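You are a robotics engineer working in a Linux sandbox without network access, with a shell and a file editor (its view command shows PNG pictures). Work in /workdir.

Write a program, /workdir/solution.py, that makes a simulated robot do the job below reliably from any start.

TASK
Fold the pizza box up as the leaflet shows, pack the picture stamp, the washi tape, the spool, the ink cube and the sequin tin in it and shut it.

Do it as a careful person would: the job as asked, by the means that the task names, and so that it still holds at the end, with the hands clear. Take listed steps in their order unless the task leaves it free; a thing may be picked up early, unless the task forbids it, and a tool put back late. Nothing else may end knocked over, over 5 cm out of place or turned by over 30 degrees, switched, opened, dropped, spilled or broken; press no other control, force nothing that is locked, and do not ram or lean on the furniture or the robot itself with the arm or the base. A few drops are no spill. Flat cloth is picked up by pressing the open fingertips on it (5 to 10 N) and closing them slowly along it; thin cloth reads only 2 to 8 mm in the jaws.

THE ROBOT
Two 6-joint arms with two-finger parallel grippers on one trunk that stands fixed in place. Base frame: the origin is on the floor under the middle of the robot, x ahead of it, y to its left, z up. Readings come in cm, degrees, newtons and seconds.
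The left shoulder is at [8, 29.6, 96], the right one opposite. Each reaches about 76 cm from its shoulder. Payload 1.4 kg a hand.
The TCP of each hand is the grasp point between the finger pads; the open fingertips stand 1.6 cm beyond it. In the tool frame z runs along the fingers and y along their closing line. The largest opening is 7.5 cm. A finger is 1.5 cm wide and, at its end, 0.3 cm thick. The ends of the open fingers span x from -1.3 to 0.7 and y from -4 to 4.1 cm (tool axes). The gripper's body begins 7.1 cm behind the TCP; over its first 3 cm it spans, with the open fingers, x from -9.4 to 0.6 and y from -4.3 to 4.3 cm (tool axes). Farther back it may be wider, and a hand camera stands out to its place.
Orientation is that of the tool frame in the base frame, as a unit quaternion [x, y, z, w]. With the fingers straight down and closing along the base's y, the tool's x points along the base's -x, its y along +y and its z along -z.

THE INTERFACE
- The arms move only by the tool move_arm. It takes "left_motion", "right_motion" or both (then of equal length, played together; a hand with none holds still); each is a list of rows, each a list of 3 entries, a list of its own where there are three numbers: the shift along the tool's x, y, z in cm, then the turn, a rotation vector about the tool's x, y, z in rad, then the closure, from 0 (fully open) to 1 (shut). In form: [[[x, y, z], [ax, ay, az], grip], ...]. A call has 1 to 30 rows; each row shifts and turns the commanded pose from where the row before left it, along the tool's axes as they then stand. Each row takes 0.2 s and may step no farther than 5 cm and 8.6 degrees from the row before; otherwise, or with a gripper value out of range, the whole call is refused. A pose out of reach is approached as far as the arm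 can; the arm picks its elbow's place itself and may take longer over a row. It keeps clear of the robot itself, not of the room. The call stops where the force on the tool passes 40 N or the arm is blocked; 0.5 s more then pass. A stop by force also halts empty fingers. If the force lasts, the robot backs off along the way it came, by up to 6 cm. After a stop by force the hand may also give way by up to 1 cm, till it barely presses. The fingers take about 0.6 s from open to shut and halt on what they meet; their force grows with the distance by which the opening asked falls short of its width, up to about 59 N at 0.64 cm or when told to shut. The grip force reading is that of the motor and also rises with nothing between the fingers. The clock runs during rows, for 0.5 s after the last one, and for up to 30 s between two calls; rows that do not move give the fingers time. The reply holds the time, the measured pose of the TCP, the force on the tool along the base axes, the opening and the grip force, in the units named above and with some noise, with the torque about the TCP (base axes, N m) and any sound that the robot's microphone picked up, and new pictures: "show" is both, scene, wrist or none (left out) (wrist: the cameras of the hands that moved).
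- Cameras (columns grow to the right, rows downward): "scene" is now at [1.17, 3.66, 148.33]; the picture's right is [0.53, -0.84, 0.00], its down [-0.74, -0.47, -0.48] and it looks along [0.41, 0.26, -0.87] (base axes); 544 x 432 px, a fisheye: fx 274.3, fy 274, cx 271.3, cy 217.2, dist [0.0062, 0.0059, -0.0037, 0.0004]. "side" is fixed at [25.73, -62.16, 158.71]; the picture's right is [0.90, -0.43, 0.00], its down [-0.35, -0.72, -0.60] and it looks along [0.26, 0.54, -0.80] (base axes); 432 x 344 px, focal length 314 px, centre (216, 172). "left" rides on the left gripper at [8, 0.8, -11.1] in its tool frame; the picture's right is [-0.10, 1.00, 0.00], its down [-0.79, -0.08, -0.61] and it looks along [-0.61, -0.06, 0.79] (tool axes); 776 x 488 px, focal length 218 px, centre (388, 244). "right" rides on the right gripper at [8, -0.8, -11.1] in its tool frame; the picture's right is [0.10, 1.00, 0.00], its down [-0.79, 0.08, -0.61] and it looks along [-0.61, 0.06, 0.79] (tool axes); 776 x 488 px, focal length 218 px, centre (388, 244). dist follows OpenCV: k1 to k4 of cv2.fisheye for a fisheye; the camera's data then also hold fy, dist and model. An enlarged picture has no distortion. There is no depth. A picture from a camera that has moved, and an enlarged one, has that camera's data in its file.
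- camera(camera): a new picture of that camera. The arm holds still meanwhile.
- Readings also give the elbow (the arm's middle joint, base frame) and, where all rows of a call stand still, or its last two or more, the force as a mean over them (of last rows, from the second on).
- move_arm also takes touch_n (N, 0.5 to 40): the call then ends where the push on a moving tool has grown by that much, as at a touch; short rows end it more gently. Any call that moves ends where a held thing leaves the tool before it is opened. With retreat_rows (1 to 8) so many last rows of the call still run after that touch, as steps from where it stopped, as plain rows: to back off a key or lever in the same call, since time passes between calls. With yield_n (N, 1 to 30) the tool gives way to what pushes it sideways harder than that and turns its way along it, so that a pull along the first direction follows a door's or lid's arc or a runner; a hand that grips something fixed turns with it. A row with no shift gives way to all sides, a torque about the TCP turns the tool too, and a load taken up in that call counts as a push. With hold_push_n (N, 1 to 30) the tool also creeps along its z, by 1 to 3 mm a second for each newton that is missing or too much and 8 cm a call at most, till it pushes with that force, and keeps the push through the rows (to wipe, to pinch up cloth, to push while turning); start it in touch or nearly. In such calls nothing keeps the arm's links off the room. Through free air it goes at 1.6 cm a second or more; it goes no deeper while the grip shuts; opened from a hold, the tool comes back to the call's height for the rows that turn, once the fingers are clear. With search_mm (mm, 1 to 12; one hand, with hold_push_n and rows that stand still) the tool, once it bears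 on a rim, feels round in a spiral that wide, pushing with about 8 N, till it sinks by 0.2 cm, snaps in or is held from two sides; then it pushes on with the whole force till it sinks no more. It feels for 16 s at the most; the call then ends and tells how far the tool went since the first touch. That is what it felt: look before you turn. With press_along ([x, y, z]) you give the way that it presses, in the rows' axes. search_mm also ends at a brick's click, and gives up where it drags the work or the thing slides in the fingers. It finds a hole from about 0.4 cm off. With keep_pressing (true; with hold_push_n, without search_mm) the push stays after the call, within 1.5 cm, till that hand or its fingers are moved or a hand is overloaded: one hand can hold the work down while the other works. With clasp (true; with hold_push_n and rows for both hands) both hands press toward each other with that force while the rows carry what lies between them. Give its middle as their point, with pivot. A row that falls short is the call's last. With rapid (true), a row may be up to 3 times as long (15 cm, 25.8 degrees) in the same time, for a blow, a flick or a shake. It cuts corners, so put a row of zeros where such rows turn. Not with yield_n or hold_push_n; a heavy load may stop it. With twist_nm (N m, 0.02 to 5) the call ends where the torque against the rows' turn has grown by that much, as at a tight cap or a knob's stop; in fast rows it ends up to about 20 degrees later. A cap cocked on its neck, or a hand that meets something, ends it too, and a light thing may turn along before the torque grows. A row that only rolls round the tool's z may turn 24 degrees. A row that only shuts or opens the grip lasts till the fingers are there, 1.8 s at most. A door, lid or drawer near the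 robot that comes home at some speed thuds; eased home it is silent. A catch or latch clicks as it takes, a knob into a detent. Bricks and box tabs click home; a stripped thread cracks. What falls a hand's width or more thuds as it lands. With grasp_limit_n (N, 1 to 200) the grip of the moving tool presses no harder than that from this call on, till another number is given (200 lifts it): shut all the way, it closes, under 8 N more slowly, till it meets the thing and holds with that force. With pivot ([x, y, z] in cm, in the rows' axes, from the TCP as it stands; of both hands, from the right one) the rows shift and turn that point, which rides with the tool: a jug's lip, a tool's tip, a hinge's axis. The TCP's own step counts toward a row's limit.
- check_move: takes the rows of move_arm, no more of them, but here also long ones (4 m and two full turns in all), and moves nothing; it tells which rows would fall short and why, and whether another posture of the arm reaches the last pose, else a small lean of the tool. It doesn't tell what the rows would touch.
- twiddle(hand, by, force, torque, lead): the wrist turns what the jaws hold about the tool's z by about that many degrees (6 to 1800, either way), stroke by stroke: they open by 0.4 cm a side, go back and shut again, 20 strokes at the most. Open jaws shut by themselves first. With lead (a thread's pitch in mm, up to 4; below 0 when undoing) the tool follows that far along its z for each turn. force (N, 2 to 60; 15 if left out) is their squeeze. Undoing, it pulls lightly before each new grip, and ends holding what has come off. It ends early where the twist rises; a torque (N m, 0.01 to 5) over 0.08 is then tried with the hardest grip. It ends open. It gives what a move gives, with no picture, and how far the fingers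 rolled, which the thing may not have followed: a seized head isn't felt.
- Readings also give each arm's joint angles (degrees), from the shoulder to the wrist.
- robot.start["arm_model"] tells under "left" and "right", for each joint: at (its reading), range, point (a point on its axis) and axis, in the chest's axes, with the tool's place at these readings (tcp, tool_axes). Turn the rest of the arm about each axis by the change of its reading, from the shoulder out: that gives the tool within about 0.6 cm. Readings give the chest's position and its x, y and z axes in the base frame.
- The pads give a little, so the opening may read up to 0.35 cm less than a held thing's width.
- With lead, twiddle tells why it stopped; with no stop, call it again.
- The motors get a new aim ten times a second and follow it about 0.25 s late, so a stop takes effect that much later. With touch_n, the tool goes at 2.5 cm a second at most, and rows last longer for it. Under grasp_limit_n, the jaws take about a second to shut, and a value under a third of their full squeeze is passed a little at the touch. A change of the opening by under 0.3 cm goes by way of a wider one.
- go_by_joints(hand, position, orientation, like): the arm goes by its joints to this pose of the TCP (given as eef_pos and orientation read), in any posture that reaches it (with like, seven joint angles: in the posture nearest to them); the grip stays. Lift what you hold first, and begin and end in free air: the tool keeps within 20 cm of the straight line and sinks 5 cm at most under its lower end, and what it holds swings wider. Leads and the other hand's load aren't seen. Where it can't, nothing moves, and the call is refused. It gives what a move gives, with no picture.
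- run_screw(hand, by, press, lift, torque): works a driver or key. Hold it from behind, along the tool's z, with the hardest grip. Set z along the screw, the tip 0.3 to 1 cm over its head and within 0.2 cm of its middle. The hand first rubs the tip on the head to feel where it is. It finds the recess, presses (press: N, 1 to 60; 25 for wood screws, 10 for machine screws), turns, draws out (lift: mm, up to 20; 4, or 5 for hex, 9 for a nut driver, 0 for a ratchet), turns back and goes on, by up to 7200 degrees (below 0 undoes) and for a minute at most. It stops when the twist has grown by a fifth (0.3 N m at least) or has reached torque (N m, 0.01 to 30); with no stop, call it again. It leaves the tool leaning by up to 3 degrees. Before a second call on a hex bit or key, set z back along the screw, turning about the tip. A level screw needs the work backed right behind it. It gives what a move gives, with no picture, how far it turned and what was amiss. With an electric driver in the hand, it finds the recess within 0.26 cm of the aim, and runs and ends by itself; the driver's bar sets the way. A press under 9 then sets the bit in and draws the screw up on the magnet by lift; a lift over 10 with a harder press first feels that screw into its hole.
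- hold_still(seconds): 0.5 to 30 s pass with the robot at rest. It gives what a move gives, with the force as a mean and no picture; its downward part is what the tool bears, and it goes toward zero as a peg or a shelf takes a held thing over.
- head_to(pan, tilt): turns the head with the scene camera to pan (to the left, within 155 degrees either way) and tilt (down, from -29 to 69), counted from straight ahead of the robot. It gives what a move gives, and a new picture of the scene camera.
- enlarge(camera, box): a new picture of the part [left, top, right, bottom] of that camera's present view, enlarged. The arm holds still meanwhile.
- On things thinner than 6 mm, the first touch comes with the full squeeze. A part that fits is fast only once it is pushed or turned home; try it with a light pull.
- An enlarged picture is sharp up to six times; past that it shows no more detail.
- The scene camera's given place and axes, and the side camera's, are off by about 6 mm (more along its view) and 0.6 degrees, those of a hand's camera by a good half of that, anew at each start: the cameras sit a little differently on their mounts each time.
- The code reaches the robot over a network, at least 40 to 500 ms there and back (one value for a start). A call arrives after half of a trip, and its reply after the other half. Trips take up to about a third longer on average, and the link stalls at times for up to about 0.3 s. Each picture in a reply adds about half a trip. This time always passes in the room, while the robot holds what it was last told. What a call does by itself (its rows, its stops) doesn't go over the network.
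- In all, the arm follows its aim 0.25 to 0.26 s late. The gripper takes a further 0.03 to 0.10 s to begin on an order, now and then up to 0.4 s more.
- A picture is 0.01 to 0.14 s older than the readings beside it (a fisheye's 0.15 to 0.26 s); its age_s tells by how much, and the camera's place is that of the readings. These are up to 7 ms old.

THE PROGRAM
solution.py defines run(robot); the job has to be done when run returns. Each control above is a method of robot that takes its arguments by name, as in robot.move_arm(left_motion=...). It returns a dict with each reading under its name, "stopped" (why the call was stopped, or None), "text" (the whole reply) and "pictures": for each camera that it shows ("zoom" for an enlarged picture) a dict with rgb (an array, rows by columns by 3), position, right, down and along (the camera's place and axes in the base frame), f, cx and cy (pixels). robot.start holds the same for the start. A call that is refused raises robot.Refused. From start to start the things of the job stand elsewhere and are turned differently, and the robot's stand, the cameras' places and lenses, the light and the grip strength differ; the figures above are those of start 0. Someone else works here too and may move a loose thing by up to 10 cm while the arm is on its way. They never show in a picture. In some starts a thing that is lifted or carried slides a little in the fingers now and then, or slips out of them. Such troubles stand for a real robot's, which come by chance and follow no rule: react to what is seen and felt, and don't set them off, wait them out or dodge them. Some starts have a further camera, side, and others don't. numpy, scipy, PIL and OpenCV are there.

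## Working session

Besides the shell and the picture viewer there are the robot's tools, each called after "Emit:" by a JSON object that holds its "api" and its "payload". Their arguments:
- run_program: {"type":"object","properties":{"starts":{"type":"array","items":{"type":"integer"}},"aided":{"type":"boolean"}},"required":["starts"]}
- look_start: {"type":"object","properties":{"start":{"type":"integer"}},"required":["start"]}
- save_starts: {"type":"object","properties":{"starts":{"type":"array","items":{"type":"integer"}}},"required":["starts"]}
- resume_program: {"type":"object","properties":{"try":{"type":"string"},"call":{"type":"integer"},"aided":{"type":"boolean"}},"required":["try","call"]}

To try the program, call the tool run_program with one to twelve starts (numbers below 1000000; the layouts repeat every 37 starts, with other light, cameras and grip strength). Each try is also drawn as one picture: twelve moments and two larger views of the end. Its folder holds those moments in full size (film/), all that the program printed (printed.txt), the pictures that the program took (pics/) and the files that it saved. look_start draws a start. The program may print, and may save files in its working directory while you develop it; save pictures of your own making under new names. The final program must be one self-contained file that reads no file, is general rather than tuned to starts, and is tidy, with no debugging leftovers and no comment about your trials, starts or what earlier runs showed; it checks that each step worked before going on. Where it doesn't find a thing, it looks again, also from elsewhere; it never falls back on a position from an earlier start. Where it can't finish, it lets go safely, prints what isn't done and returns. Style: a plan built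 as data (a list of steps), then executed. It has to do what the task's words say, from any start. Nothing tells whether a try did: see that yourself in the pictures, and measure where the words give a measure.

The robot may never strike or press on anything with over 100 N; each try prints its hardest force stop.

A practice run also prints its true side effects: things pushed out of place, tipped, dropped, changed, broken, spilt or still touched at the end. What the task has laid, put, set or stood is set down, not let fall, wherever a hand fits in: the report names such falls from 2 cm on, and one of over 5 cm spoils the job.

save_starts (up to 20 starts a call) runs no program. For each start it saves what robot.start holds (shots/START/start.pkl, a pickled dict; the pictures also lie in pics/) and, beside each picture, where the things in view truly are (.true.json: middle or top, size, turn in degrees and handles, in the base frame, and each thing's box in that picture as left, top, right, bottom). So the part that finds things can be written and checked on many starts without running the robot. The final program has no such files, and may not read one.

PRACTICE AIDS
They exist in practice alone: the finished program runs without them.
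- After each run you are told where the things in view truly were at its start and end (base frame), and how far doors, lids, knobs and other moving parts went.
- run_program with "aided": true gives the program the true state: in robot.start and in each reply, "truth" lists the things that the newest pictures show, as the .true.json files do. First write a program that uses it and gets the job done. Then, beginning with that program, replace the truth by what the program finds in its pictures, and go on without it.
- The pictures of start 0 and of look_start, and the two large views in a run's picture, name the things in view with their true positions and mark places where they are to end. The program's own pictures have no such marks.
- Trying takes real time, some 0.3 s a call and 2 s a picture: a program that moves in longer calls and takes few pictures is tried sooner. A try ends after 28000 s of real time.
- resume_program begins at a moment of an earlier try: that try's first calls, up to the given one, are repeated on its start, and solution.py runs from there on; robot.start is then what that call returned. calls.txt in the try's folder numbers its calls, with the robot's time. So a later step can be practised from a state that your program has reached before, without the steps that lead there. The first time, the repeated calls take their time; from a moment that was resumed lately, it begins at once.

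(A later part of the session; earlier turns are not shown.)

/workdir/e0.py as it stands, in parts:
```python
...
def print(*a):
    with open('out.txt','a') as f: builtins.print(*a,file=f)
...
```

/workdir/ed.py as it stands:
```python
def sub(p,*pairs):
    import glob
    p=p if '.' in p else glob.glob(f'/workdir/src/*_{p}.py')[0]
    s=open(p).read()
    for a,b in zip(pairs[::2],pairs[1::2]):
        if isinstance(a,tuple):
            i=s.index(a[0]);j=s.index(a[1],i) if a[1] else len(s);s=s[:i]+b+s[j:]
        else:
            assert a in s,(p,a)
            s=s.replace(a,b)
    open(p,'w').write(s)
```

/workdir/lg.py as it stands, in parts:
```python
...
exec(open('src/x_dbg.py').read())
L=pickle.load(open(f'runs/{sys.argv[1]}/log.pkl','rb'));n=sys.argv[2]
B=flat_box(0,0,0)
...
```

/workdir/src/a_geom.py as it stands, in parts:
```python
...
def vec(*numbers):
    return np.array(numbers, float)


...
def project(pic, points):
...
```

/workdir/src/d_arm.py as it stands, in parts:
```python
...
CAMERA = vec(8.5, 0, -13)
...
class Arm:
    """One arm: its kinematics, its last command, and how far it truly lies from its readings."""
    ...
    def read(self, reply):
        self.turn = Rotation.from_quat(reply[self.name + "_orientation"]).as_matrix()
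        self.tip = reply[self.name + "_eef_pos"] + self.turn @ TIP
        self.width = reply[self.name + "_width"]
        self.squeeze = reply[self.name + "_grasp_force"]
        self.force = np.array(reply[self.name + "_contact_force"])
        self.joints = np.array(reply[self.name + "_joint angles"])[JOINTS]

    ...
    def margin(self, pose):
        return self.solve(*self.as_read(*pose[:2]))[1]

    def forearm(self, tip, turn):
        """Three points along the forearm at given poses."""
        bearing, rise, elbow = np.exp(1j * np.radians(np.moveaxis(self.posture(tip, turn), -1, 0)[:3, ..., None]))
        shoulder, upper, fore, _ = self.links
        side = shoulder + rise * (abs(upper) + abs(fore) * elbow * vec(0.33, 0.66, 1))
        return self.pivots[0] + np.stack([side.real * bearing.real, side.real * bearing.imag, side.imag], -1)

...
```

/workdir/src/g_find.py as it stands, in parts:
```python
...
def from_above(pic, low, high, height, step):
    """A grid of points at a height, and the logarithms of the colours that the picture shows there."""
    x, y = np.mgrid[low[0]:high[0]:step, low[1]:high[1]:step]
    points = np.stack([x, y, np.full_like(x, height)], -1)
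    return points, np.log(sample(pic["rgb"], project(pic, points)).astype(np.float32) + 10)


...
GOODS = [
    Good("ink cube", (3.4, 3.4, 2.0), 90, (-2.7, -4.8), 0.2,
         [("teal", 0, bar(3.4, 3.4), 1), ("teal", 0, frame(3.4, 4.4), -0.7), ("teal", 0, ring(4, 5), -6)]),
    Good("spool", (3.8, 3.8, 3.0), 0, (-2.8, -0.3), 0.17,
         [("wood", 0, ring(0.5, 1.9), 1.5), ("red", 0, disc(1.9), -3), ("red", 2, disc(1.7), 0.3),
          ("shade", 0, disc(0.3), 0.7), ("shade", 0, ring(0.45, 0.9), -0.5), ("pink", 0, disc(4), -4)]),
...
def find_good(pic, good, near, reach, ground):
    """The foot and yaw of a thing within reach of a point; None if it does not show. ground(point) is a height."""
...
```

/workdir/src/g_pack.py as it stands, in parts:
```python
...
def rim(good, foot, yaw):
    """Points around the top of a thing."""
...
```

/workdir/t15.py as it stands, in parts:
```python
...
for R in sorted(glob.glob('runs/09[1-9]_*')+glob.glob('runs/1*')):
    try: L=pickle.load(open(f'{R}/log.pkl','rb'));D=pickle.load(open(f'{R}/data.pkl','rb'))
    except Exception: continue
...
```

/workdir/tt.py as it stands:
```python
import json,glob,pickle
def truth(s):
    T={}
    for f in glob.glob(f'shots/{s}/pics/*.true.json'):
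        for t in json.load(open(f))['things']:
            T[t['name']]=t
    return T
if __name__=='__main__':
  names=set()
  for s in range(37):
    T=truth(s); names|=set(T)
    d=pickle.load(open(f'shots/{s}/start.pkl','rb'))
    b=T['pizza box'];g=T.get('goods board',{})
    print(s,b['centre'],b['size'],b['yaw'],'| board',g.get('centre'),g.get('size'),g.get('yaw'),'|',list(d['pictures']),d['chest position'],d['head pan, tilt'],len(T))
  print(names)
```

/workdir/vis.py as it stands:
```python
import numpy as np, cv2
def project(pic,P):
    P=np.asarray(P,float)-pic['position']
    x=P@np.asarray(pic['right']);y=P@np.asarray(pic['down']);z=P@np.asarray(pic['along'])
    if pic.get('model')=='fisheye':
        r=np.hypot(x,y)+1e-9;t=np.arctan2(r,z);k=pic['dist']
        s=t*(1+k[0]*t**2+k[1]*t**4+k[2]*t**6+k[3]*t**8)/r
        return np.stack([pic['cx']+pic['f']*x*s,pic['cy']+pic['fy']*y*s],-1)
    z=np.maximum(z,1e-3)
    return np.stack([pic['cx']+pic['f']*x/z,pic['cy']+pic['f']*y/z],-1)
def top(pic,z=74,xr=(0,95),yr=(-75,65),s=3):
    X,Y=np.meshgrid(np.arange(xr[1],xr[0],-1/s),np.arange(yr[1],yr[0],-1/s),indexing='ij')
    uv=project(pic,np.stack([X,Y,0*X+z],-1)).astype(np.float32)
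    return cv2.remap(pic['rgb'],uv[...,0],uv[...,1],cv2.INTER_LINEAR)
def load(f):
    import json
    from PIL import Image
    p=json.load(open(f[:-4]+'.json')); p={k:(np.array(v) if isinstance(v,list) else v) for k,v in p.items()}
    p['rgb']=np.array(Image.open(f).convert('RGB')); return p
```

```bash
cd /workdir && grep -E "spot|stopped|done|!!|\)\)" runs/096_start16/out.txt | cut -c1-110 | head -40; cat dev.py; cat > t17.py <<'E'
from dev import *
import sys
P=pickle.load(open(f'runs/{sys.argv[1]}/pics.pkl','rb'))
ns=list(map(int,sys.argv[2:]));ims=[]
for p in P:
    if p['call']=='spot' and p['n'] in ns:
        im=cv2.imdecode(p['pic']['rgb'],1);pic=dict(p['pic'],rgb=im)
        if p['found']:
            g=[g for g in GOODS if g.name==p['good']][0]
            for u,v in project(pic,rim(g,*p['found'])): cv2.circle(im,(int(u),int(v)),1,(0,255,0),-1)
        ims.append(cv2.resize(im,(int(im.shape[1]*488/im.shape[0]),488)))
rows=[np.hstack(ims[i:i+2]) for i in range(0,len(ims),2)];w=max(r.shape[1] for r in rows)
Image.fromarray(np.vstack([np.pad(r,((0,0),(0,w-r.shape[1]),(0,0))) for r in rows])).save('pics/m.png')
E
python3 t17.py 096_start17 27 33
```

```text
 spot 21 ink cube [58.4 20.5 74.8] [0.4 0.2]
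 spot 23 spool [56.1 11.2 74.8] [0.5 0.2]
 spot 25 washi tape [62.   4.7 74.8] [0.6 0.2]
 spot 27 sequin tin [67.1 22.6 74.8] [0.8 0.3]
 spot 29 picture stamp [64.4 13.6 74.8] [0.7 0.2]
  !! 102 stopped in row 4 (right hand): the force on the tool passed  []
  !! 127 stopped in row 8 (right hand): the force on the tool passed  []
done: stand the sides up
done: crease the sides
  !! 265 stopped in row 4 (right hand): the force on the tool passed  []
done: turn the ears in
done: raise the front wall
  !! 336 stopped in row 3 (left hand): the held thing left the tool;  []
  )) 339 click, click
done: roll the inner wall into its slots
  !! 409 stopped in row 5 (right hand): the held thing left the tool; []
done: stand the wings up
done: stand the flap up
 spot 699 ink cube [59.8 22.  74.8] [1.8 1.7]
 spot 701 ink cube [59.8 22.2 74.8] [1.8 1.9]
 spot 712 ink cube [40.7 -5.5 74.3] [ 0.5 -0.1]
 spot 714 spool [57.2 11.9 74.8] [1.6 0.9]
 spot 719 spool None None
 spot 721 spool None None
 spot 723 spool None None
 spot 726 spool None None
 spot 728 spool None None
 spot 730 spool None None
 spot 732 spool [57.9  7.7 74.8] [2.7 2.3]
 spot 734 spool None None
 spot 737 spool [57.9  7.7 74.8] [2.7 2.3]
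 spot 739 spool None None
 spot 742 spool None None
 spot 744 spool None None
 spot 746 spool None None
 spot 748 spool [58.   7.7 74.8] [2.8 2.3]
 spot 750 spool None None
 spot 753 spool None None
 spot 755 spool None None
 spot 757 spool None None
import glob,json,pickle,time
from PIL import Image
for f in sorted(glob.glob('/workdir/src/[a-w]_*.py')): exec(compile(open(f).read(),f,'exec'))
np.set_printoptions(precision=2,suppress=True,linewidth=170)
from vis import load
from tt import truth
def draw(box,pic,k=1):
    im=cv2.resize(pic['rgb'],None,fx=k,fy=k,interpolation=cv2.INTER_CUBIC)
    flat,panel,n,_,oc=Sight(pic,box).marks(box,pic)
    for (u,v),o in zip(project(pic,box.carry(flat,panel)),oc):
        cv2.circle(im,(int((u+.5)*k),int((v+.5)*k)),1,(0,0,255) if o else (255,0,0),-1)
    return im
def show(ims,cols=2):
    H=max(i.shape[0] for i in ims);W=max(i.shape[1] for i in ims);cols=min(cols,len(ims))
    M=Image.new('RGB',(W*cols,H*((len(ims)+cols-1)//cols)))
    for k,i in enumerate(ims): M.paste(Image.fromarray(i),(W*(k%cols),H*(k//cols)))
    M.save('/workdir/pics/m.png')
def truebox(s):
    T=truth(s);b=T['pizza box'];P=[];Q=[]
    for n,q in {'':(0,0),' right side':(10.71,0),' left side':(-10.71,0),' back wall':(0,11.24),' front wall':(0,-11.23),' inner wall':(0,-16.96),' lid':(0,21.92),' lid flap':(0,32.15),' right back ear':(10.7,11.18),' right front ear':(10.7,-11.24),' left front ear':(-10.7,-11.24),' right lid wing':(9.69,22.26)}.items():
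        if 'pizza box'+n in T: P.append(complex(*T['pizza box'+n]['centre'][:2]));Q.append(complex(*q))
    P=np.array(P);Q=np.array(Q);r=((P-P.mean())*np.conj(Q-Q.mean())).sum();r/=abs(r);c=P.mean()-r*Q.mean()
    return flat_box(c.real,c.imag,np.degrees(np.angle(r)))
```

View /workdir/pics/m.png

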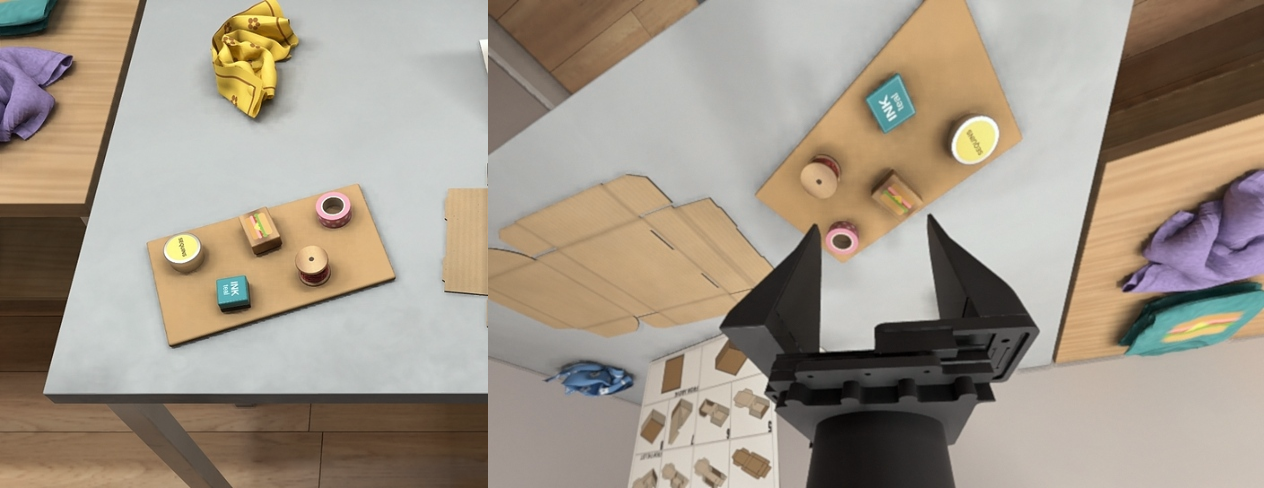

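```bash
cd /workdir && ls *.py | tr '\n' ' '; cat > t18.py <<'E'
from dev import *
import dev
from multiprocessing import Pool
cv2.setNumThreads(1)
def stats(f):
    out=[]
    for p in pickle.load(open(f,'rb')):
        if p['call']=='spot' and p['good']=='sequin tin' and 'sequin tin' in p['truth']:
            pic=dict(p['pic'],rgb=cv2.imdecode(p['pic']['rgb'],1));c=np.array(p['truth']['sequin tin']['centre'])
            if p['found']: c=p['found'][0]+Z*1.1
            pts,logs=from_above(pic,c-6,c+6,c[2]+1.1,0.1)
            tints = np.stack([logs[..., 0] - logs[..., 1], logs[..., 1] - logs[..., 2], logs[..., 1]], -1)
            usual = vec(0.25, 0.33, np.median(logs[..., 1]))
            brown = (abs(tints - usual)[..., :2] < 0.18).all(-1)
            ref=np.median(np.vstack([tints[brown], [usual] * 200]), 0)
            m=np.linalg.norm((pts-c)[...,:2],axis=-1)<1.0
            out.append((f[5:-9],p['n'],bool(p['found']),ref.round(2),(np.median(tints[m],0)-ref).round(2)))
    return out[:1]+out[1:2]
for o in Pool(2).map(stats,sorted(glob.glob('runs/09[136]_*/pics.pkl'))):
    for l in o: print(*l)
E
python3 t18.py
```

```text
bx.py c_fit_078.py dev.py dv.py e.py e0.py e0_old.py e1.py e1_027.py e_019.py e_024.py e_roll.py e_straddle.py ed.py ev.py ev2.py f2.py f_fold_036.py fl.py fp.py fs.py fv.py gl.py gs.py kin.py lb.py lg.py lib0.py mont.py mt.py p.py rs.py sim.py solution.py t1.py t10.py t11.py t12.py t13.py t14.py t15.py t16.py t17.py t2.py t3.py t4.py t5.py t6.py t7.py t8.py t9.py tl.py tl2.py tt.py v.py vis.py 091_start0 19 True [0.19 0.33 4.88] [-0.08  0.37  0.43]
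091_start1 19 True [0.16 0.25 5.  ] [-0.06  0.44  0.4 ]
091_start1 512 True [0.21 0.26 4.9 ] [-0.04  0.49  0.06]
091_start10 19 True [0.25 0.34 4.93] [-0.07  0.45  0.4 ]
091_start11 19 True [0.17 0.3  4.93] [-0.06  0.36  0.38]
091_start11 540 True [0.21 0.3  4.8 ] [-0.06  0.39  0.36]
091_start2 21 True [0.21 0.33 5.14] [-0.15  0.36  0.38]
091_start3 19 True [0.21 0.33 5.09] [-0.13  0.34  0.41]
091_start3 479 True [0.21 0.34 4.85] [-0.02  0.49 -0.06]
091_start4 19 True [0.27 0.37 5.1 ] [-0.2   0.31  0.41]
091_start4 495 True [0.36 0.42 4.95] [-0.05  0.45  0.19]
091_start5 19 True [0.2  0.3  4.93] [-0.06  0.43  0.4 ]
091_start6 19 True [0.22 0.36 5.04] [-0.12  0.31  0.41]
091_start7 19 True [0.27 0.39 4.85] [-0.07  0.44  0.41]
091_start7 491 True [0.36 0.43 4.91] [-0.03  0.53  0.01]
091_start9 19 True [0.22 0.33 5.08] [-0.16  0.21  0.37]
093_start0 27 True [0.19 0.33 4.92] [-0.09  0.32  0.43]
093_start0 666 True [0.19 0.32 4.84] [-0.04  0.47  0.04]
093_start10 27 True [0.24 0.33 5.04] [-0.11  0.36  0.39]
093_start12 27 True [0.21 0.34 5.07] [-0.09  0.39  0.39]
093_start12 605 True [0.24 0.34 4.91] [-0.03  0.5   0.08]
093_start16 29 True [0.24 0.37 4.97] [-0.07  0.48  0.4 ]
093_start19 27 True [0.22 0.35 5.16] [-0.19  0.31  0.38]
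093_start2 27 True [0.2  0.33 5.14] [-0.15  0.34  0.38]
093_start2 692 True [0.24 0.36 4.84] [-0.04  0.48  0.12]
093_start23 27 True [0.23 0.32 4.93] [-0.07  0.38  0.43]
093_start5 27 True [0.2  0.29 4.93] [-0.06  0.43  0.4 ]
093_start5 783 True [0.23 0.3  4.91] [-0.05  0.48  0.26]
093_start6 27 True [0.22 0.36 5.04] [-0.11  0.31  0.4 ]
093_start9 27 True [0.22 0.33 5.08] [-0.16  0.21  0.38]
096_start10 27 True [0.24 0.33 5.05] [-0.11  0.35  0.38]
096_start13 27 True [0.19 0.32 5.07] [-0.08  0.41  0.39]
096_start13 598 True [0.11 0.23 5.13] [-0.02  0.48 -0.17]
096_start16 27 True [0.24 0.37 4.97] [-0.07  0.48  0.4 ]
096_start17 27 False [0.19 0.32 5.17] [-0.17  0.2   0.39]
096_start17 29 False [0.25 0.33 2.3 ] [-0.25 -0.33  0.  ]
096_start19 27 True [0.22 0.35 5.16] [-0.19  0.31  0.38]
096_start19 803 True [0.2  0.36 5.02] [-0.1   0.47  0.43]
096_start20 27 True [0.24 0.35 4.93] [-0.09  0.32  0.43]
096_start20 787 True [0.23 0.32 4.66] [-0.05  0.44  0.21]
096_start23 27 True [0.23 0.32 4.92] [-0.07  0.38  0.44]
096_start34 27 True [0.18 0.28 5.  ] [-0.08  0.33  0.42]
096_start35 27 True [0.2  0.28 5.  ] [-0.1  0.3  0.4]
096_start35 741 True [0.17 0.27 4.96] [-0.06  0.39  0.34]
096_start5 27 True [0.2  0.29 4.93] [-0.07  0.43  0.4 ]
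096_start6 27 True [0.22 0.36 5.04] [-0.11  0.31  0.41]
096_start6 707 True [0.24 0.39 4.78] [-0.05  0.47  0.23]
096_start9 27 True [0.22 0.33 5.08] [-0.16  0.22  0.38]
```

```bash
cd /workdir && cat > p.py <<'E'
from ed import sub
sub('find','''"yellow": [6 * yellow - 0.8, 7 * red + 2.8, 4 * light + 1.6], "green": [-5 * red, 5 * yellow],
             "salmon": [7 * red, -7 * yellow], "red": [5 * red - 1, -3 * light - 1.5], "shade": [0.4 - 1.2 * light],
             "wood"''','''"yellow": [5 * (yellow - red) - 0.85, 10 * yellow - 0.6, 7 * red + 2.8, 4 * light + 1.6],
             "green": [-5 * red, 5 * yellow], "salmon": [7 * red, -7 * yellow],
             "red": [5 * red - 1, -3 * light - 1.5], "shade": [0.4 - 1.2 * light],
             "wood"''')
E
python3 p.py; cat > ev3.py <<'E'
# detector regression: python3 ev3.py GLOB [gain]
from dev import *
import dev,sys
from multiprocessing import Pool
cv2.setNumThreads(1)
gain=float(sys.argv[2]) if len(sys.argv)>2 else 1
S=[0];_bc=best_cover
def bc(*a):
    o=_bc(*a);S[0]=o[0];return o
dev.best_cover=bc
def one(f):
    out=[];D=pickle.load(open(f.replace('pics.pkl','data.pkl'),'rb'));seen={}
    for p in pickle.load(open(f,'rb')):
        if p['call']=='spot' and p['good'] in p['truth']:
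            t=p['truth'][p['good']];g=[g for g in GOODS if g.name==p['good']][0];c=np.array(t['centre'])
            pic=dict(p['pic'],rgb=(cv2.imdecode(p['pic']['rgb'],1)*gain).clip(0,255).astype(np.uint8))
            uv=project(pic,c);seen[g.name]=seen.get(g.name,0)+1
            if t['tilt']>10 or np.linalg.norm((c-p['near'])[:2])>p['reach'] or uv.min()<10 or (uv>np.array(pic['rgb'].shape[1::-1])-10).any() or seen[g.name]>5: continue
            r=find_good(pic,g._replace(least=-1),p['near'],p['reach'],lambda q:c[2]-g.size[2]/2)
            out.append((g.name,'hand' if pic['rgb'].shape[1]==776 else 'head',S[0],np.linalg.norm((r[0]-c)[:2]),f[5:-9],p['n'],g.least))
    return out
R=sum(Pool(2).map(one,sorted(glob.glob(f'runs/{sys.argv[1]}_*/pics.pkl'))),[])
for g in GOODS:
    for cam in('head','hand'):
        r=[x for x in R if x[:2]==(g.name,cam)]
        if r: print(g.name,cam,len(r),g.least,np.sort([x[2] for x in r])[:6],[(x[4],x[5],round(x[2],2),round(x[3],1)) for x in r if x[3]>1.5 or x[2]<x[6]][:7])
E
python3 ev3.py '09[1367]'; python3 ev3.py '09[67]' 1.15;  python3 t17.py 096_start16 699 714 719 732
```

```text
ink cube head 33 0.2 [0.68 0.7  0.72 0.72 0.72 0.72] [('091_start7', 13, 0.78, np.float64(1.8)), ('091_start9', 13, 0.75, np.float64(1.7)), ('093_start19', 21, 0.76, np.float64(1.7)), ('093_start9', 21, 0.75, np.float64(1.7)), ('096_start19', 21, 0.76, np.float64(1.7)), ('096_start9', 21, 0.75, np.float64(1.7))]
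ink cube hand 41 0.2 [0.37 0.41 0.41 0.52 0.52 0.54] [('091_start1', 473, 0.62, np.float64(1.5)), ('093_start2', 646, 0.7, np.float64(1.8)), ('093_start2', 648, 0.69, np.float64(1.7)), ('096_start16', 699, 0.68, np.float64(2.5)), ('096_start16', 701, 0.69, np.float64(2.5)), ('096_start20', 721, 0.62, np.float64(1.5))]
spool head 33 0.17 [0.5  0.5  0.51 0.51 0.51 0.51] [('091_start7', 15, 0.61, np.float64(2.0)), ('091_start9', 15, 0.55, np.float64(1.6)), ('093_start9', 23, 0.54, np.float64(1.6)), ('096_start9', 23, 0.54, np.float64(1.6))]
spool hand 41 0.17 [0.26 0.28 0.28 0.3  0.31 0.31] [('093_start12', 575, 0.51, np.float64(1.6)), ('096_start16', 714, 0.46, np.float64(1.9)), ('096_start19', 741, 0.5, np.float64(1.6)), ('096_start19', 743, 0.5, np.float64(1.9)), ('096_start19', 756, 0.28, np.float64(2.0)), ('096_start20', 747, 0.57, np.float64(1.7))]
washi tape head 33 0.2 [0.49 0.55 0.63 0.64 0.67 0.67] [('091_start7', 17, 0.81, np.float64(1.8)), ('091_start9', 17, 0.67, np.float64(1.5)), ('093_start9', 25, 0.67, np.float64(1.5)), ('096_start9', 25, 0.67, np.float64(1.5))]
washi tape hand 33 0.2 [0.72 0.72 0.75 0.76 0.77 0.78] [('093_start12', 591, 0.77, np.float64(1.6))]
sequin tin head 33 0.33 [0.67 0.72 0.72 0.72 0.74 0.76] [('091_start7', 19, 0.86, np.float64(1.8)), ('091_start9', 19, 0.72, np.float64(1.7)), ('093_start9', 27, 0.72, np.float64(1.7)), ('096_start9', 27, 0.72, np.float64(1.8))]
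sequin tin hand 33 0.33 [0.55 0.7  0.75 0.76 0.76 0.76] [('096_start19', 803, 0.86, np.float64(1.6)), ('096_start19', 805, 0.85, np.float64(1.7))]
picture stamp head 32 0.2 [0.4  0.41 0.41 0.43 0.44 0.5 ] [('091_start7', 21, 0.56, np.float64(1.9)), ('091_start9', 21, 0.5, np.float64(1.6)), ('096_start9', 29, 0.5, np.float64(1.6))]
picture stamp hand 30 0.2 [0.31 0.48 0.51 0.52 0.52 0.52] [('096_start19', 788, 0.6, np.float64(1.7)), ('096_start19', 790, 0.6, np.float64(2.2))]
ink cube head 12 0.2 [0.71 0.72 0.73 0.74 0.74 0.75] [('096_start19', 21, 0.75, np.float64(1.7)), ('096_start9', 21, 0.75, np.float64(1.7))]
ink cube hand 17 0.2 [0.44 0.53 0.54 0.57 0.57 0.59] [('096_start16', 699, 0.68, np.float64(2.5)), ('096_start16', 701, 0.7, np.float64(2.5)), ('096_start20', 721, 0.64, np.float64(1.5))]
spool head 12 0.17 [0.38 0.46 0.5  0.51 0.51 0.53] [('096_start9', 23, 0.54, np.float64(1.6))]
spool hand 16 0.17 [0.27 0.28 0.28 0.31 0.32 0.34] [('096_start16', 714, 0.46, np.float64(1.9)), ('096_start19', 741, 0.51, np.float64(1.6)), ('096_start19', 743, 0.51, np.float64(1.9)), ('096_start19', 756, 0.28, np.float64(2.0)), ('096_start20', 747, 0.57, np.float64(1.7))]
washi tape head 12 0.2 [0.1  0.14 0.5  0.66 0.68 0.69] [('096_start17', 25, 0.1, np.float64(1.2)), ('096_start19', 25, 0.14, np.float64(1.9)), ('096_start9', 25, 0.5, np.float64(1.5))]
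washi tape hand 12 0.2 [0.71 0.72 0.78 0.8  0.81 0.82] []
sequin tin head 12 0.33 [0.22 0.71 0.72 0.8  0.83 0.83] [('096_start17', 27, 0.22, np.float64(0.9)), ('096_start19', 27, 0.71, np.float64(1.6)), ('096_start9', 27, 0.72, np.float64(1.7))]
sequin tin hand 14 0.33 [0.4  0.75 0.77 0.77 0.81 0.81] [('096_start19', 803, 0.88, np.float64(1.6)), ('096_start19', 805, 0.85, np.float64(1.7))]
picture stamp head 11 0.2 [0.22 0.3  0.35 0.42 0.44 0.45] [('096_start19', 29, 0.22, np.float64(1.7)), ('096_start9', 29, 0.3, np.float64(1.6))]
picture stamp hand 9 0.2 [0.51 0.53 0.53 0.56 0.58 0.6 ] [('096_start19', 788, 0.56, np.float64(1.7)), ('096_start19', 790, 0.6, np.float64(2.2))]
```

View /workdir/pics/m.png

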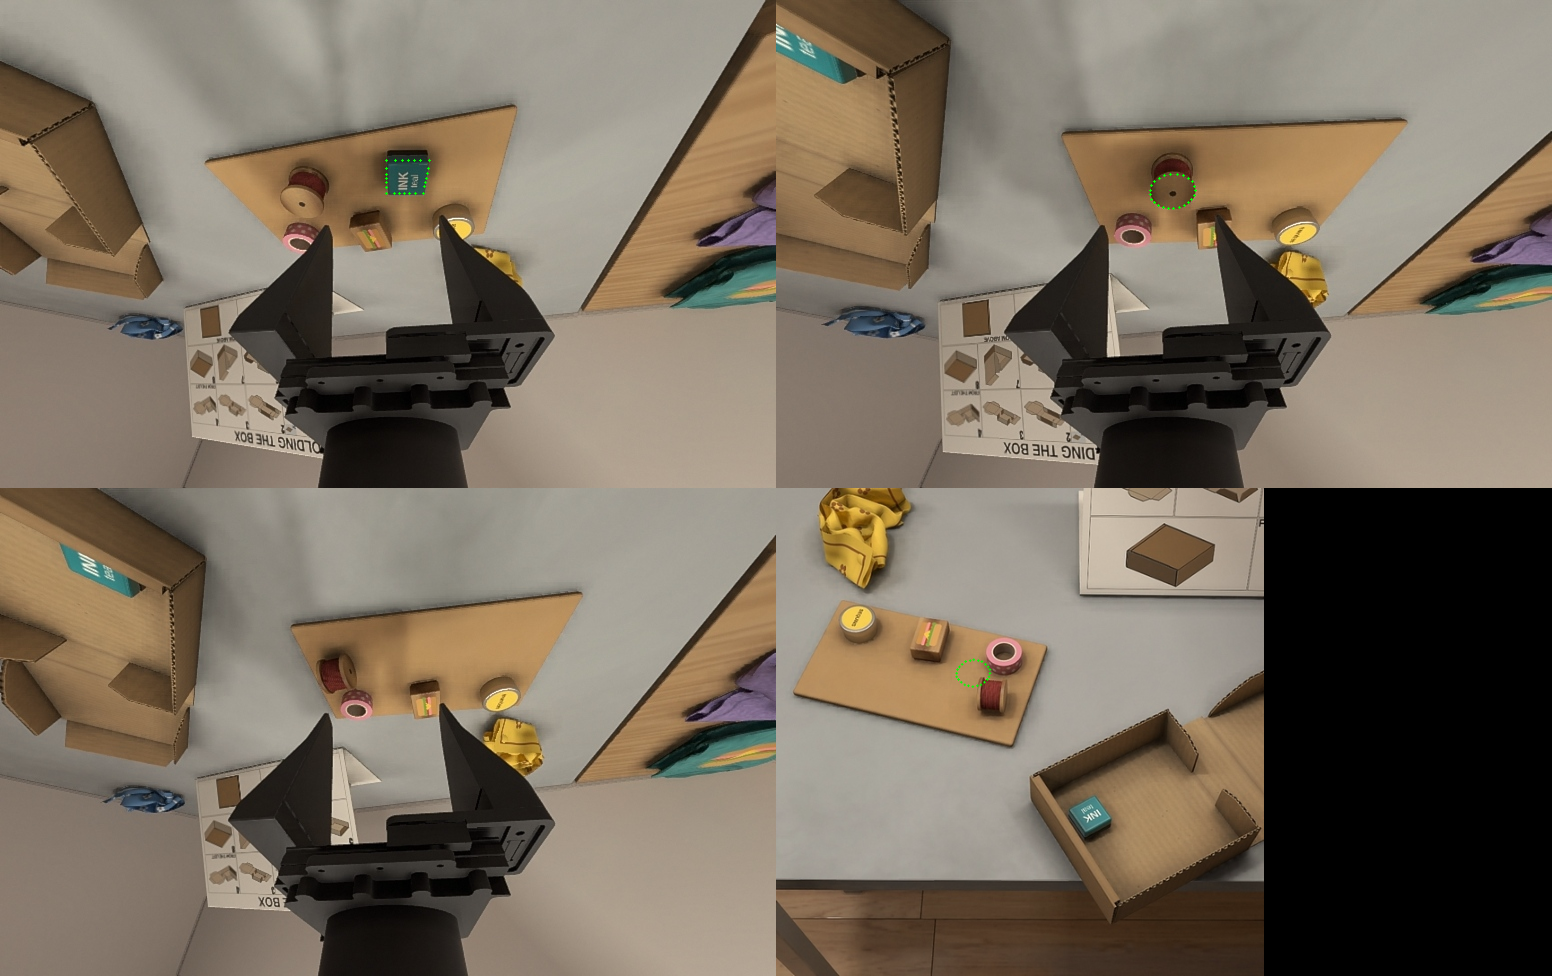

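```bash
cd /workdir && cat t9.py; cat > t19.py <<'E'
# all picks: python3 t19.py RUNGLOB
from dev import *
import sys
for f in sorted(glob.glob(f'runs/{sys.argv[1]}/log.pkl')):
    L=pickle.load(open(f,'rb'));C=[l for l in open(f.replace('log.pkl','calls.txt'))]
    print(len(L),len(C));print(C[716][:300])
    break
E
python3 t19.py 096_start16; grep -n "c7[0-2][0-9]/" runs/096_start16/out.txt | cut -c1-100; sed -n 712,720p runs/096_start16/calls.txt | cut -c1-200
```

```text
from dev import *
import sys
exec(open('src/x_dbg.py').read())
run,n=sys.argv[1:3]
L=pickle.load(open(f'runs/{run}/log.pkl','rb'))
st=pickle.load(open(f'shots/{int(run.split("start")[1])%37}/start.pkl','rb'));a=Arm(n,st)
for i in range(int(sys.argv[3]),int(sys.argv[4])):
    r,c=L[i];a.read(r);jc,m=a.solve(*c[n][:2])
    print(i,a.force.round(0),a.joints.round(0),(jc-a.joints).round(1),round(float(m)),a.tip.round(1),a.width,a.squeeze,(r['stopped'] or '')[:150])
691 1030
717 1707.9 s move_arm

97: L93 c706/593 t1674 l m0.8 Rfear 83!=90
98: L94 c711/597 t1686 l m0.9 x 40 Rfear 83!=90
712 1687.3 s camera
713 1694.4 s move_arm
714 1694.8 s camera
715 1697.9 s move_arm
716 1704.4 s move_arm
717 1707.9 s move_arm
718 1709.5 s move_arm
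719 1709.9 s camera
720 1713.1 s move_arm
```

```bash
cd /workdir && cat > t19.py <<'E'
from dev import *
import sys
run,n=sys.argv[1:3];name=sys.argv[5]
L=pickle.load(open(f'runs/{run}/log.pkl','rb'))
st=pickle.load(open(f'shots/{int(run.split("start")[1])%37}/start.pkl','rb'));a=Arm(n,st)
for i in range(int(sys.argv[3]),int(sys.argv[4])):
    r,c=L[i];a.read(r);T={t['name']:t for t in r.get('truth',[])}.get(name)
    print(i,a.force.round(0),a.tip.round(1),(c[n][0]-a.tip).round(1),a.turn[:,2].round(2),a.width,round(c[n][2],1),a.squeeze,T and (T['centre'],T['tilt']),(r['stopped'] or '')[:150])
E
python3 t19.py 096_start16 left 597 604 spool; python3 - <<'E'
import pickle,numpy as np
np.set_printoptions(precision=1,suppress=True)
D=pickle.load(open('/workdir/runs/096_start16/data.pkl','rb'))
for i,d in enumerate(D):
    if d['arm']=='left':
        T={t['name']:t for t in d['truth']}.get('pizza box')
        print(i,d['tip'],d['turn'][:,2],d['error'],T and np.array([d['box']['x']-T['centre'][0],d['box']['y']-T['centre'][1],d['box']['yaw']-T['yaw']]))
E
```

```text
597 [-4.  2. -1.] [54.7  9.3 82.8] [ 0.1  0.  -0. ] [ 0.35 -0.13 -0.93] 7.49 7.5 0.1 ([55.6, 11.0, 76.3], 0) 
598 [-3.  4. 28.] [55.7  9.7 77.7] [ 0.2  0.3 -1.9] [ 0.34 -0.16 -0.93] 6.14 6.2 0.2 ([54.4, 6.1, 76.3], 1) 
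599 [-4.  2.  1.] [55.9 10.  75.9] [ 0.   0.1 -0.1] [ 0.35 -0.13 -0.93] 0.0 0 23.2 ([55.5, 7.9, 76.7], 90) 
600 [-5.  2. -2.] [55.8 10.  83.2] [0.1 0.  0.1] [ 0.35 -0.13 -0.93] 6.21 6.2 0.1 ([55.2, 5.4, 76.7], 90) 
601 [10. -5. -0.] [53.4 10.9 86.6] [0.2 0.  0.1] [ 0.37 -0.15 -0.92] 7.48 7.5 0.1 ([55.2, 5.4, 76.7], 90) 
602 [-6.  2. -1.] [53.5 10.7 86.6] [-0.   0.2  0.1] [ 0.37 -0.16 -0.91] 7.48 7.5 0.0 ([55.2, 5.4, 76.7], 90) 
603 [ 2.  0. -0.] [53.5 10.8 86.8] [ 0.   0.1 -0.1] [ 0.38 -0.16 -0.91] 7.48 7.5 0.0 ([55.2, 5.4, 76.7], 90) 
1 [ 43.3 -21.   84.1] [ 0.4 -0.5 -0.8] [ 0.9  2.2 -1.4  3.3  3.5  0.2] [ 0.2 -0.1 -2.9]
24 [ 55.4 -13.3  82.5] [ 0.5 -0.5 -0.8] [ 0.4  1.7 -1.5  2.8  4.9  0.2] [ 0.3  0.1 -2.7]
27 [54.7 -6.1 83.1] [ 0.5 -0.5 -0.7] [ 0.5  1.9 -1.3  2.2  5.2  0.2] [-0.1  0.9 -2.2]
30 [57.6 -8.9 82.8] [ 0.5 -0.4 -0.8] [ 0.5  1.6 -1.5  2.2  5.1  0.1] [ 0.3  0.6 -2. ]
37 [ 53.2 -13.6  82.1] [ 0.5 -0.4 -0.8] [ 0.6  1.7 -1.5  2.5  4.5  0.2] [-0.2  0.1 -2.1]
41 [ 42.1 -11.5  83. ] [ 0.3 -0.7 -0.7] [ 1.2  1.7 -1.6  2.9  4.8  0.6] [ 0.  -0.2 -2. ]
46 [ 42.9 -14.6  83.2] [ 0.3 -0.7 -0.7] [ 0.9  1.7 -1.6  3.   4.7  0.4] [ -0.2   0.1 358.2]
55 [43.5 -5.2 82.9] [ 0.5 -0.5 -0.7] [ 1.   1.5 -1.4  2.3  5.5  0.7] [ 0.   0.3 -2. ]
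56 [42.9 -8.5 89.8] [ 0.5 -0.5 -0.7] [ 0.8  1.6 -1.4  2.4  5.5  0.4] [-0.1  0.1 -2.2]
57 [42.6 -9.3 90.3] [ 0.5 -0.5 -0.7] [ 0.8  1.7 -1.3  2.6  5.2  0.3] [-0.   0.1 -2.2]
58 [ 36.6 -12.6  89. ] [ 0.3 -0.1 -0.9] [ 0.9  2.  -0.6  3.1  2.7  0.5] [-0.1 -0.3 -2.3]
61 [ 38.2 -11.1  87.9] [ 0.3 -0.1 -1. ] [ 1.1  2.1 -0.4  3.3  2.9  0.5] [ 0.4 -0.2 -1.9]
62 [35.1 -3.1 87.6] [ 0.3 -0.  -1. ] [ 1.   1.9 -0.6  3.1  2.7  0.4] [ -0.1  -0.2 357.8]
93 [40.2 -6.9 83.2] [ 0.2 -0.3 -0.9] [ 1.   1.8 -0.6  3.3  3.7  0.6] [  0.6  -0.1 357.4]
94 [38.8 -6.3 86.7] [ 0.2 -0.2 -1. ] [ 1.1  1.9 -0.4  2.9  3.3  0.6] [  0.4  -0.3 357.4]
```

```bash
cd /workdir && for f in runs/0[89]*/out.txt; do awk -v f=$f '/done:? stand the flap up/{p=1;n++;next} /done:? pack/{p=0} p&&/!!|\)\)/{print f,substr($0,1,100)}' $f; done | head -30; grep -l "done:\? pack" runs/0[89]*/out.txt | wc -l; cat > t20.py <<'E'
from dev import *
# goods that moved while not near the hand's grasp
for f in sorted(glob.glob('runs/09*/log.pkl')):
    L=pickle.load(open(f,'rb'));K={}
    for i,(r,c) in enumerate(L):
        for t in r.get('truth',[]):
            n=t['name']
            if n in [g.name for g in GOODS]:
                p=np.array(t['centre'])
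                if n in K and np.linalg.norm(p-K[n])>1.5 and abs(p[2]-K[n][2])<.3 and p[2]<77: print(f[5:-8],i,n,K[n],p,t['tilt'])
                K[n]=p
E
python3 t20.py | head -40
```

```text
runs/096_start35/out.txt   !! 619 None ['right hand out of reach, approached as far as the arm can: row 6 (row 6: the arm']
runs/096_start35/out.txt   !! 620 None ['right hand out of reach, approached as far as the arm can: row 1 (row 1: the arm']
runs/096_start35/out.txt   !! 623 None ['right hand out of reach, approached as far as the arm can: row 6 (row 6: the arm']
runs/096_start35/out.txt   !! 624 None ['right hand out of reach, approached as far as the arm can: row 1 (row 1: the arm']
runs/096_start35/out.txt   !! 627 None ['right hand out of reach, approached as far as the arm can: row 6 (row 6: the arm']
runs/096_start35/out.txt   !! 628 None ['right hand out of reach, approached as far as the arm can: row 1 (row 1: the arm']
runs/096_start35/out.txt   !! 631 None ['right hand out of reach, approached as far as the arm can: row 7 (row 7: the arm']
runs/096_start35/out.txt   !! 632 None ['right hand out of reach, approached as far as the arm can: row 1 (row 1: the arm']
runs/096_start35/out.txt   !! 635 None ['right hand out of reach, approached as far as the arm can: row 8 (row 8: the arm']
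runs/096_start35/out.txt   !! 636 None ['right hand out of reach, approached as far as the arm can: row 1 (row 1: the arm']
runs/096_start35/out.txt   !! 639 None ['right hand out of reach, approached as far as the arm can: row 8 (row 8: the arm']
runs/096_start35/out.txt   !! 640 None ['right hand out of reach, approached as far as the arm can: row 1 (row 1: the arm']
runs/096_start35/out.txt   !! 643 None ['right hand out of reach, approached as far as the arm can: row 8 (row 8: the arm']
runs/096_start35/out.txt   !! 644 None ['right hand out of reach, approached as far as the arm can: row 1 (row 1: the arm']
18
091_start1 448 picture stamp [39.5  2.9 75.4] [40.3  1.5 75.4] 0
091_start1 448 washi tape [43.8 -1.  75.2] [45.7 -0.8 75.2] 0
091_start1 448 ink cube [48.6  6.8 75.3] [47.6  8.2 75.3] 0
091_start4 430 ink cube [40.3 -7.6 75.3] [41.9 -7.4 75.3] 0
091_start4 430 sequin tin [ 35.5 -10.9  75.4] [36.6 -9.8 75.4] 0
093_start12 478 picture stamp [48.5 25.6 75.9] [54.6 28.3 75.9] 0
093_start35 766 picture stamp [ 29.6 -22.9  75.4] [ 37.3 -19.3  75.4] 0
093_start35 766 washi tape [ 35.6 -23.1  75.2] [ 43.2 -20.6  75.2] 0
093_start35 766 spool [ 34.3 -18.4  75.8] [ 42.7 -15.8  75.8] 0
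093_start35 766 ink cube [ 32.5 -13.   75.3] [ 41.8 -10.1  75.3] 0
093_start35 766 sequin tin [ 28.  -18.   75.4] [ 36.6 -14.3  75.4] 0
093_start35 777 picture stamp [ 37.5 -19.3  75.4] [ 38.8 -18.3  75.4] 0
093_start35 777 washi tape [ 43.4 -20.7  75.2] [ 44.8 -19.1  75.2] 0
093_start35 777 spool [ 42.8 -15.7  75.8] [ 43.9 -14.3  75.8] 0
093_start35 777 ink cube [ 42.  -10.1  75.3] [42.6 -8.7 75.3] 0
093_start35 787 picture stamp [ 38.6 -17.   75.4] [ 37.5 -19.2  75.4] 0
093_start35 787 washi tape [ 44.6 -18.   75.2] [ 43.5 -20.   75.2] 0
093_start35 787 spool [ 43.8 -13.2  75.8] [ 42.6 -15.2  75.8] 0
093_start35 787 ink cube [42.7 -7.6 75.3] [41.3 -9.6 75.3] 0
093_start35 787 sequin tin [ 37.7 -12.   75.4] [ 36.4 -14.2  75.4] 0
093_start5 677 picture stamp [46.3  4.8 75.4] [45.8  8.8 75.4] 0
093_start5 677 washi tape [51.4  1.6 75.2] [49.6  4.  75.2] 0
093_start5 677 spool [52.9  6.1 75.8] [52.5  7.8 75.8] 0
093_start5 677 sequin tin [48.1 10.4 75.4] [49.5 13.4 75.4] 0
093_start5 703 picture stamp [45.7  9.3 75.5] [43.9  7.9 75.5] 1
093_start5 703 spool [52.4  8.2 76. ] [50.5  9.1 76. ] 1
093_start5 703 ink cube [55.6 12.4 75.5] [52.1 14.2 75.5] 1
093_start5 703 sequin tin [49.4 13.9 75.5] [45.8 13.5 75.5] 1
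096_start13 492 washi tape [ 36.1 -10.   75.2] [ 40.  -13.5  75.2] 0
096_start13 492 spool [35.3 -5.2 75.8] [39.2 -8.7 75.8] 0
096_start13 492 ink cube [34.4 -1.  75.3] [38.3 -4.5 75.3] 0
096_start16 598 spool [55.6 11.  76.3] [54.4  6.1 76.3] 1
096_start16 600 spool [55.5  7.9 76.7] [55.2  5.4 76.7] 90
096_start19 609 washi tape [ 46.7 -32.9  75.2] [ 33.4 -13.   75.2] 0
096_start19 689 picture stamp [ 40.2 -14.1  75.4] [ 42.9 -14.3  75.4] 0
096_start19 689 washi tape [ 33.9 -13.1  75.2] [ 36.9 -12.1  75.2] 0
096_start19 689 spool [ 35.2 -18.   75.8] [ 37.3 -17.1  75.8] 0
096_start19 689 sequin tin [ 42.  -19.7  75.4] [ 43.7 -20.   75.4] 0
096_start19 716 picture stamp [ 42.3 -14.2  75.4] [ 42.6 -17.4  75.4] 0
096_start19 716 washi tape [ 36.3 -11.9  75.2] [ 36.6 -15.1  75.2] 0
```

```bash
cd /workdir && cat > t21.py <<'E'
from dev import *
for f in sorted(glob.glob('runs/0[6-9]*/log.pkl')):
    L=pickle.load(open(f,'rb'));st=pickle.load(open(f'shots/{int(f.split("start")[1].split("/")[0])%37}/start.pkl','rb'));last=-9;k=0
    for i,(r,c) in enumerate(L):
        for l in r['text'].split('\n'):
            if 'out of reach' in l and i>last+3 and k<3:
                n=l.split()[0];a=Arm(n,st);a.read(r);last=i;k+=1
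                print(f[5:-8],i,n[0],'tip',a.tip.round(0),'wr',(a.tip+a.turn@a.wrist).round(0),'cam',(a.tip+a.turn@CAMERA).round(0),a.joints.round(0),re.sub(r'.*\(row[s ,\-\d]*:','',l)[:90])
print(a.range)
E
python3 t21.py | tail -30
```

```text
062_start8 0 l tip [ 45. -15.  80.] wr [ 44. -11.  98.] cam [34. -8. 88.] [47. 78. 19. 60. 89. 24.]  the arm is stretched; short by 1.2 cm and 6.0 degrees)
063_start8 0 r tip [ 39. -17.  82.] wr [ 43. -14. 100.] cam [ 33. -23.  95.] [ 23.  34.  94.  52.  90. -20.]  the arm would meet the other arm; short by 1.0 cm and 3.0 degrees)
070_start8 57 r tip [49. -1. 93.] wr [ 47. -12. 108.] cam [ 37.  -3. 104.] [24. 32. 81. 36. 71. 60.]  the arm would meet the other arm; short by 1.7 cm and 2.0 degrees)
075_start8 54 l tip [33. 16. 79.] wr [26. 16. 96.] cam [19. 18. 85.] [ 34.   6. 148.  -4. 104.  18.]  the arm would meet the other arm; short by 0.8 cm and 0.0 degrees)
076_start8 0 r tip [34.  6. 91.] wr [ 37.   0. 109.] cam [ 25.   4. 104.] [44. 34. 74. 59. 80. 57.]  the arm would meet the other arm; short by 0.4 cm and 0.0 degrees)
077_start8 0 r tip [ 28. -25.  77.] wr [ 30. -38.  90.] cam [ 18. -32.  87.] [-18.  26. 139.  23.  47.  -9.]  the arm would meet the robot's body; short by 0.5 cm and 0.0 degrees)
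083_start8 20 l tip [ 36. -15.  82.] wr [ 36. -15. 101.] cam [29. -5. 93.] [56. 74. 18. 74. 91.  1.]  the arm can't take that pose from this posture; short by 0.3 cm and 0.0 degrees)
083_start8 68 r tip [ 41. -16.  76.] wr [ 41. -18.  95.] cam [ 30. -20.  86.] [ 19.  31. 114.  18.  86.   6.]  the arm can't take that pose from this posture; short by 0.0 cm and 4.0 degrees)
083_start8 83 r tip [ 40. -16.  76.] wr [ 40. -17.  95.] cam [ 29. -16.  86.] [ 21.  30. 116.  18.  92.  21.]  the arm can't take that pose from this posture; short by 0.0 cm and 3.0 degrees)
091_start2 167 r tip [35.  2. 82.] wr [ 34.   6. 100.] cam [35. -7. 95.] [ 53.  47.  73.  60.  92. -44.]  the arm would meet the other arm; short by 1.6 cm and 7.0 degrees)
093_start10 293 l tip [ 40. -16.  82.] wr [ 35. -15. 100.] cam [ 27. -19.  90.] [ 58.  70.  28.  68. 116.  72.]  joint 3 at its end (1 is at the shoulder); short by 0.8 cm and 1.0 degrees)
093_start34 238 r tip [ 29. -21.  77.] wr [ 32. -16.  95.] cam [ 25. -28.  90.] [ 28.  23. 128.  33.  90. -34.]  the arm would meet the other arm; short by 0.3 cm and 8.0 degrees)
093_start34 401 l tip [ 37. -17.  76.] wr [ 29. -19.  93.] cam [ 42. -17.  90.] [  65.   84.   18.   76.  102. -108.]  the arm can't take that pose from this posture; short by 1.4 cm and 2.0 degrees)
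093_start35 496 l tip [ 36. -18.  77.] wr [ 29. -18.  95.] cam [ 43. -17.  91.] [  64.   82.   17.   78.   96. -109.]  the arm can't take that pose from this posture; short by 0.7 cm and 1.0 degrees)
096_start35 618 r tip [23. -5. 78.] wr [24. -5. 97.] cam [ 33. -10.  88.] [ 54.  22. 122.  39.  72. -97.]  the arm would meet the robot's body; short by 0.8 cm and 0.0 degrees)
096_start35 622 r tip [24. -5. 78.] wr [25. -6. 96.] cam [ 32. -14.  88.] [ 52.  21. 125.  33.  73. -82.]  the arm would meet the robot's body; short by 0.4 cm and 0.0 degrees)
096_start35 626 r tip [24. -5. 78.] wr [25. -6. 97.] cam [ 32. -14.  88.] [ 52.  21. 125.  33.  72. -82.]  the arm would meet the robot's body; short by 0.5 cm and 0.0 degrees)
096_start9 331 r tip [ 24. -27. 103.] wr [ 26. -31. 122.] cam [ 15. -25. 116.] [ -2. -15. 101.  88.  84.  21.]  joint 4 at its end (1 is at the shoulder); short by 1.0 cm and 3.0 degrees)
[[-148.  173.]
 [ -88.  118.]
 [   2.  175.]
 [ -88.   88.]
 [   2.  178.]
 [-118.  118.]]
```

```bash
cd /workdir && cat > t22.py <<'E'
from dev import *
P=np.array([(-9.4,4.3,-10),(-9.4,-4.3,-10),(-9.4,4.3,-18),(-9.4,-4.3,-18),(-9.4,0,-12),(-9,0,-25)])
L=pickle.load(open('runs/096_start35/log.pkl','rb'));a=Arm('right',pickle.load(open('shots/35/start.pkl','rb')))
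for i in (617,618,622,626):
    a.read(L[i][0]);print(i,(a.tip+P@a.turn.T).round(0).tolist(),a.margin((a.tip,a.turn)).round(),a.forearm(a.tip,a.turn).round().tolist(),L[i][0]['right_elbow'])
R=[]
for f in sorted(glob.glob('runs/09*/log.pkl')):
    L=pickle.load(open(f,'rb'))
    for n in('left','right'):
        a=Arm(n,pickle.load(open('shots/35/start.pkl','rb')));o=[]
        for i,(r,c) in enumerate(L):
            a.read(r);p=a.tip+P@a.turn.T
            if abs(p[4,1])<14: o.append((round(p[4,0],1),f[5:-8],n,i,p[4].round().tolist(),(a.tip+a.turn@a.wrist).round().tolist()))
        if o: R.append(min(o))
for r in sorted(R)[:8]: print(*r)
E
python3 t22.py
```

```text
617 [[16.0, -5.0, 95.0], [20.0, 2.0, 94.0], [18.0, -6.0, 102.0], [22.0, 1.0, 102.0], [18.0, -2.0, 96.0], [22.0, -4.0, 109.0]] 9.0 [[16.0, -16.0, 117.0], [20.0, -11.0, 113.0], [24.0, -5.0, 108.0]] [11.91, -21.92, 121.26]
618 [[16.0, -5.0, 90.0], [20.0, 2.0, 90.0], [18.0, -6.0, 98.0], [22.0, 1.0, 98.0], [18.0, -2.0, 92.0], [22.0, -4.0, 104.0]] 9.0 [[17.0, -15.0, 115.0], [21.0, -10.0, 110.0], [24.0, -5.0, 104.0]] [13.13, -20.14, 120.45]
622 [[17.0, -4.0, 90.0], [23.0, 2.0, 90.0], [18.0, -6.0, 98.0], [25.0, 0.0, 98.0], [20.0, -1.0, 92.0], [23.0, -4.0, 104.0]] 15.0 [[17.0, -16.0, 115.0], [21.0, -11.0, 110.0], [25.0, -6.0, 104.0]] [13.03, -21.14, 120.7]
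626 [[17.0, -4.0, 90.0], [23.0, 2.0, 90.0], [18.0, -6.0, 98.0], [25.0, 0.0, 98.0], [20.0, -1.0, 92.0], [23.0, -4.0, 104.0]] 14.0 [[17.0, -16.0, 115.0], [21.0, -11.0, 110.0], [25.0, -6.0, 104.0]] [12.98, -20.98, 120.67]
18.2 096_start35 right 617 [18.0, -2.0, 96.0] [24.0, -5.0, 101.0]
19.8 093_start35 left 403 [20.0, -5.0, 87.0] [25.0, -0.0, 90.0]
20.1 096_start6 left 594 [20.0, -7.0, 96.0] [26.0, -6.0, 101.0]
20.5 096_start35 left 344 [20.0, -8.0, 85.0] [25.0, -3.0, 90.0]
20.6 093_start34 left 384 [21.0, 0.0, 91.0] [25.0, 3.0, 97.0]
22.4 091_start3 left 107 [22.0, -7.0, 94.0] [25.0, -3.0, 100.0]
23.3 096_start6 right 437 [23.0, -7.0, 94.0] [25.0, -12.0, 100.0]
24.4 093_start35 right 272 [24.0, -10.0, 93.0] [25.0, -15.0, 100.0]
```

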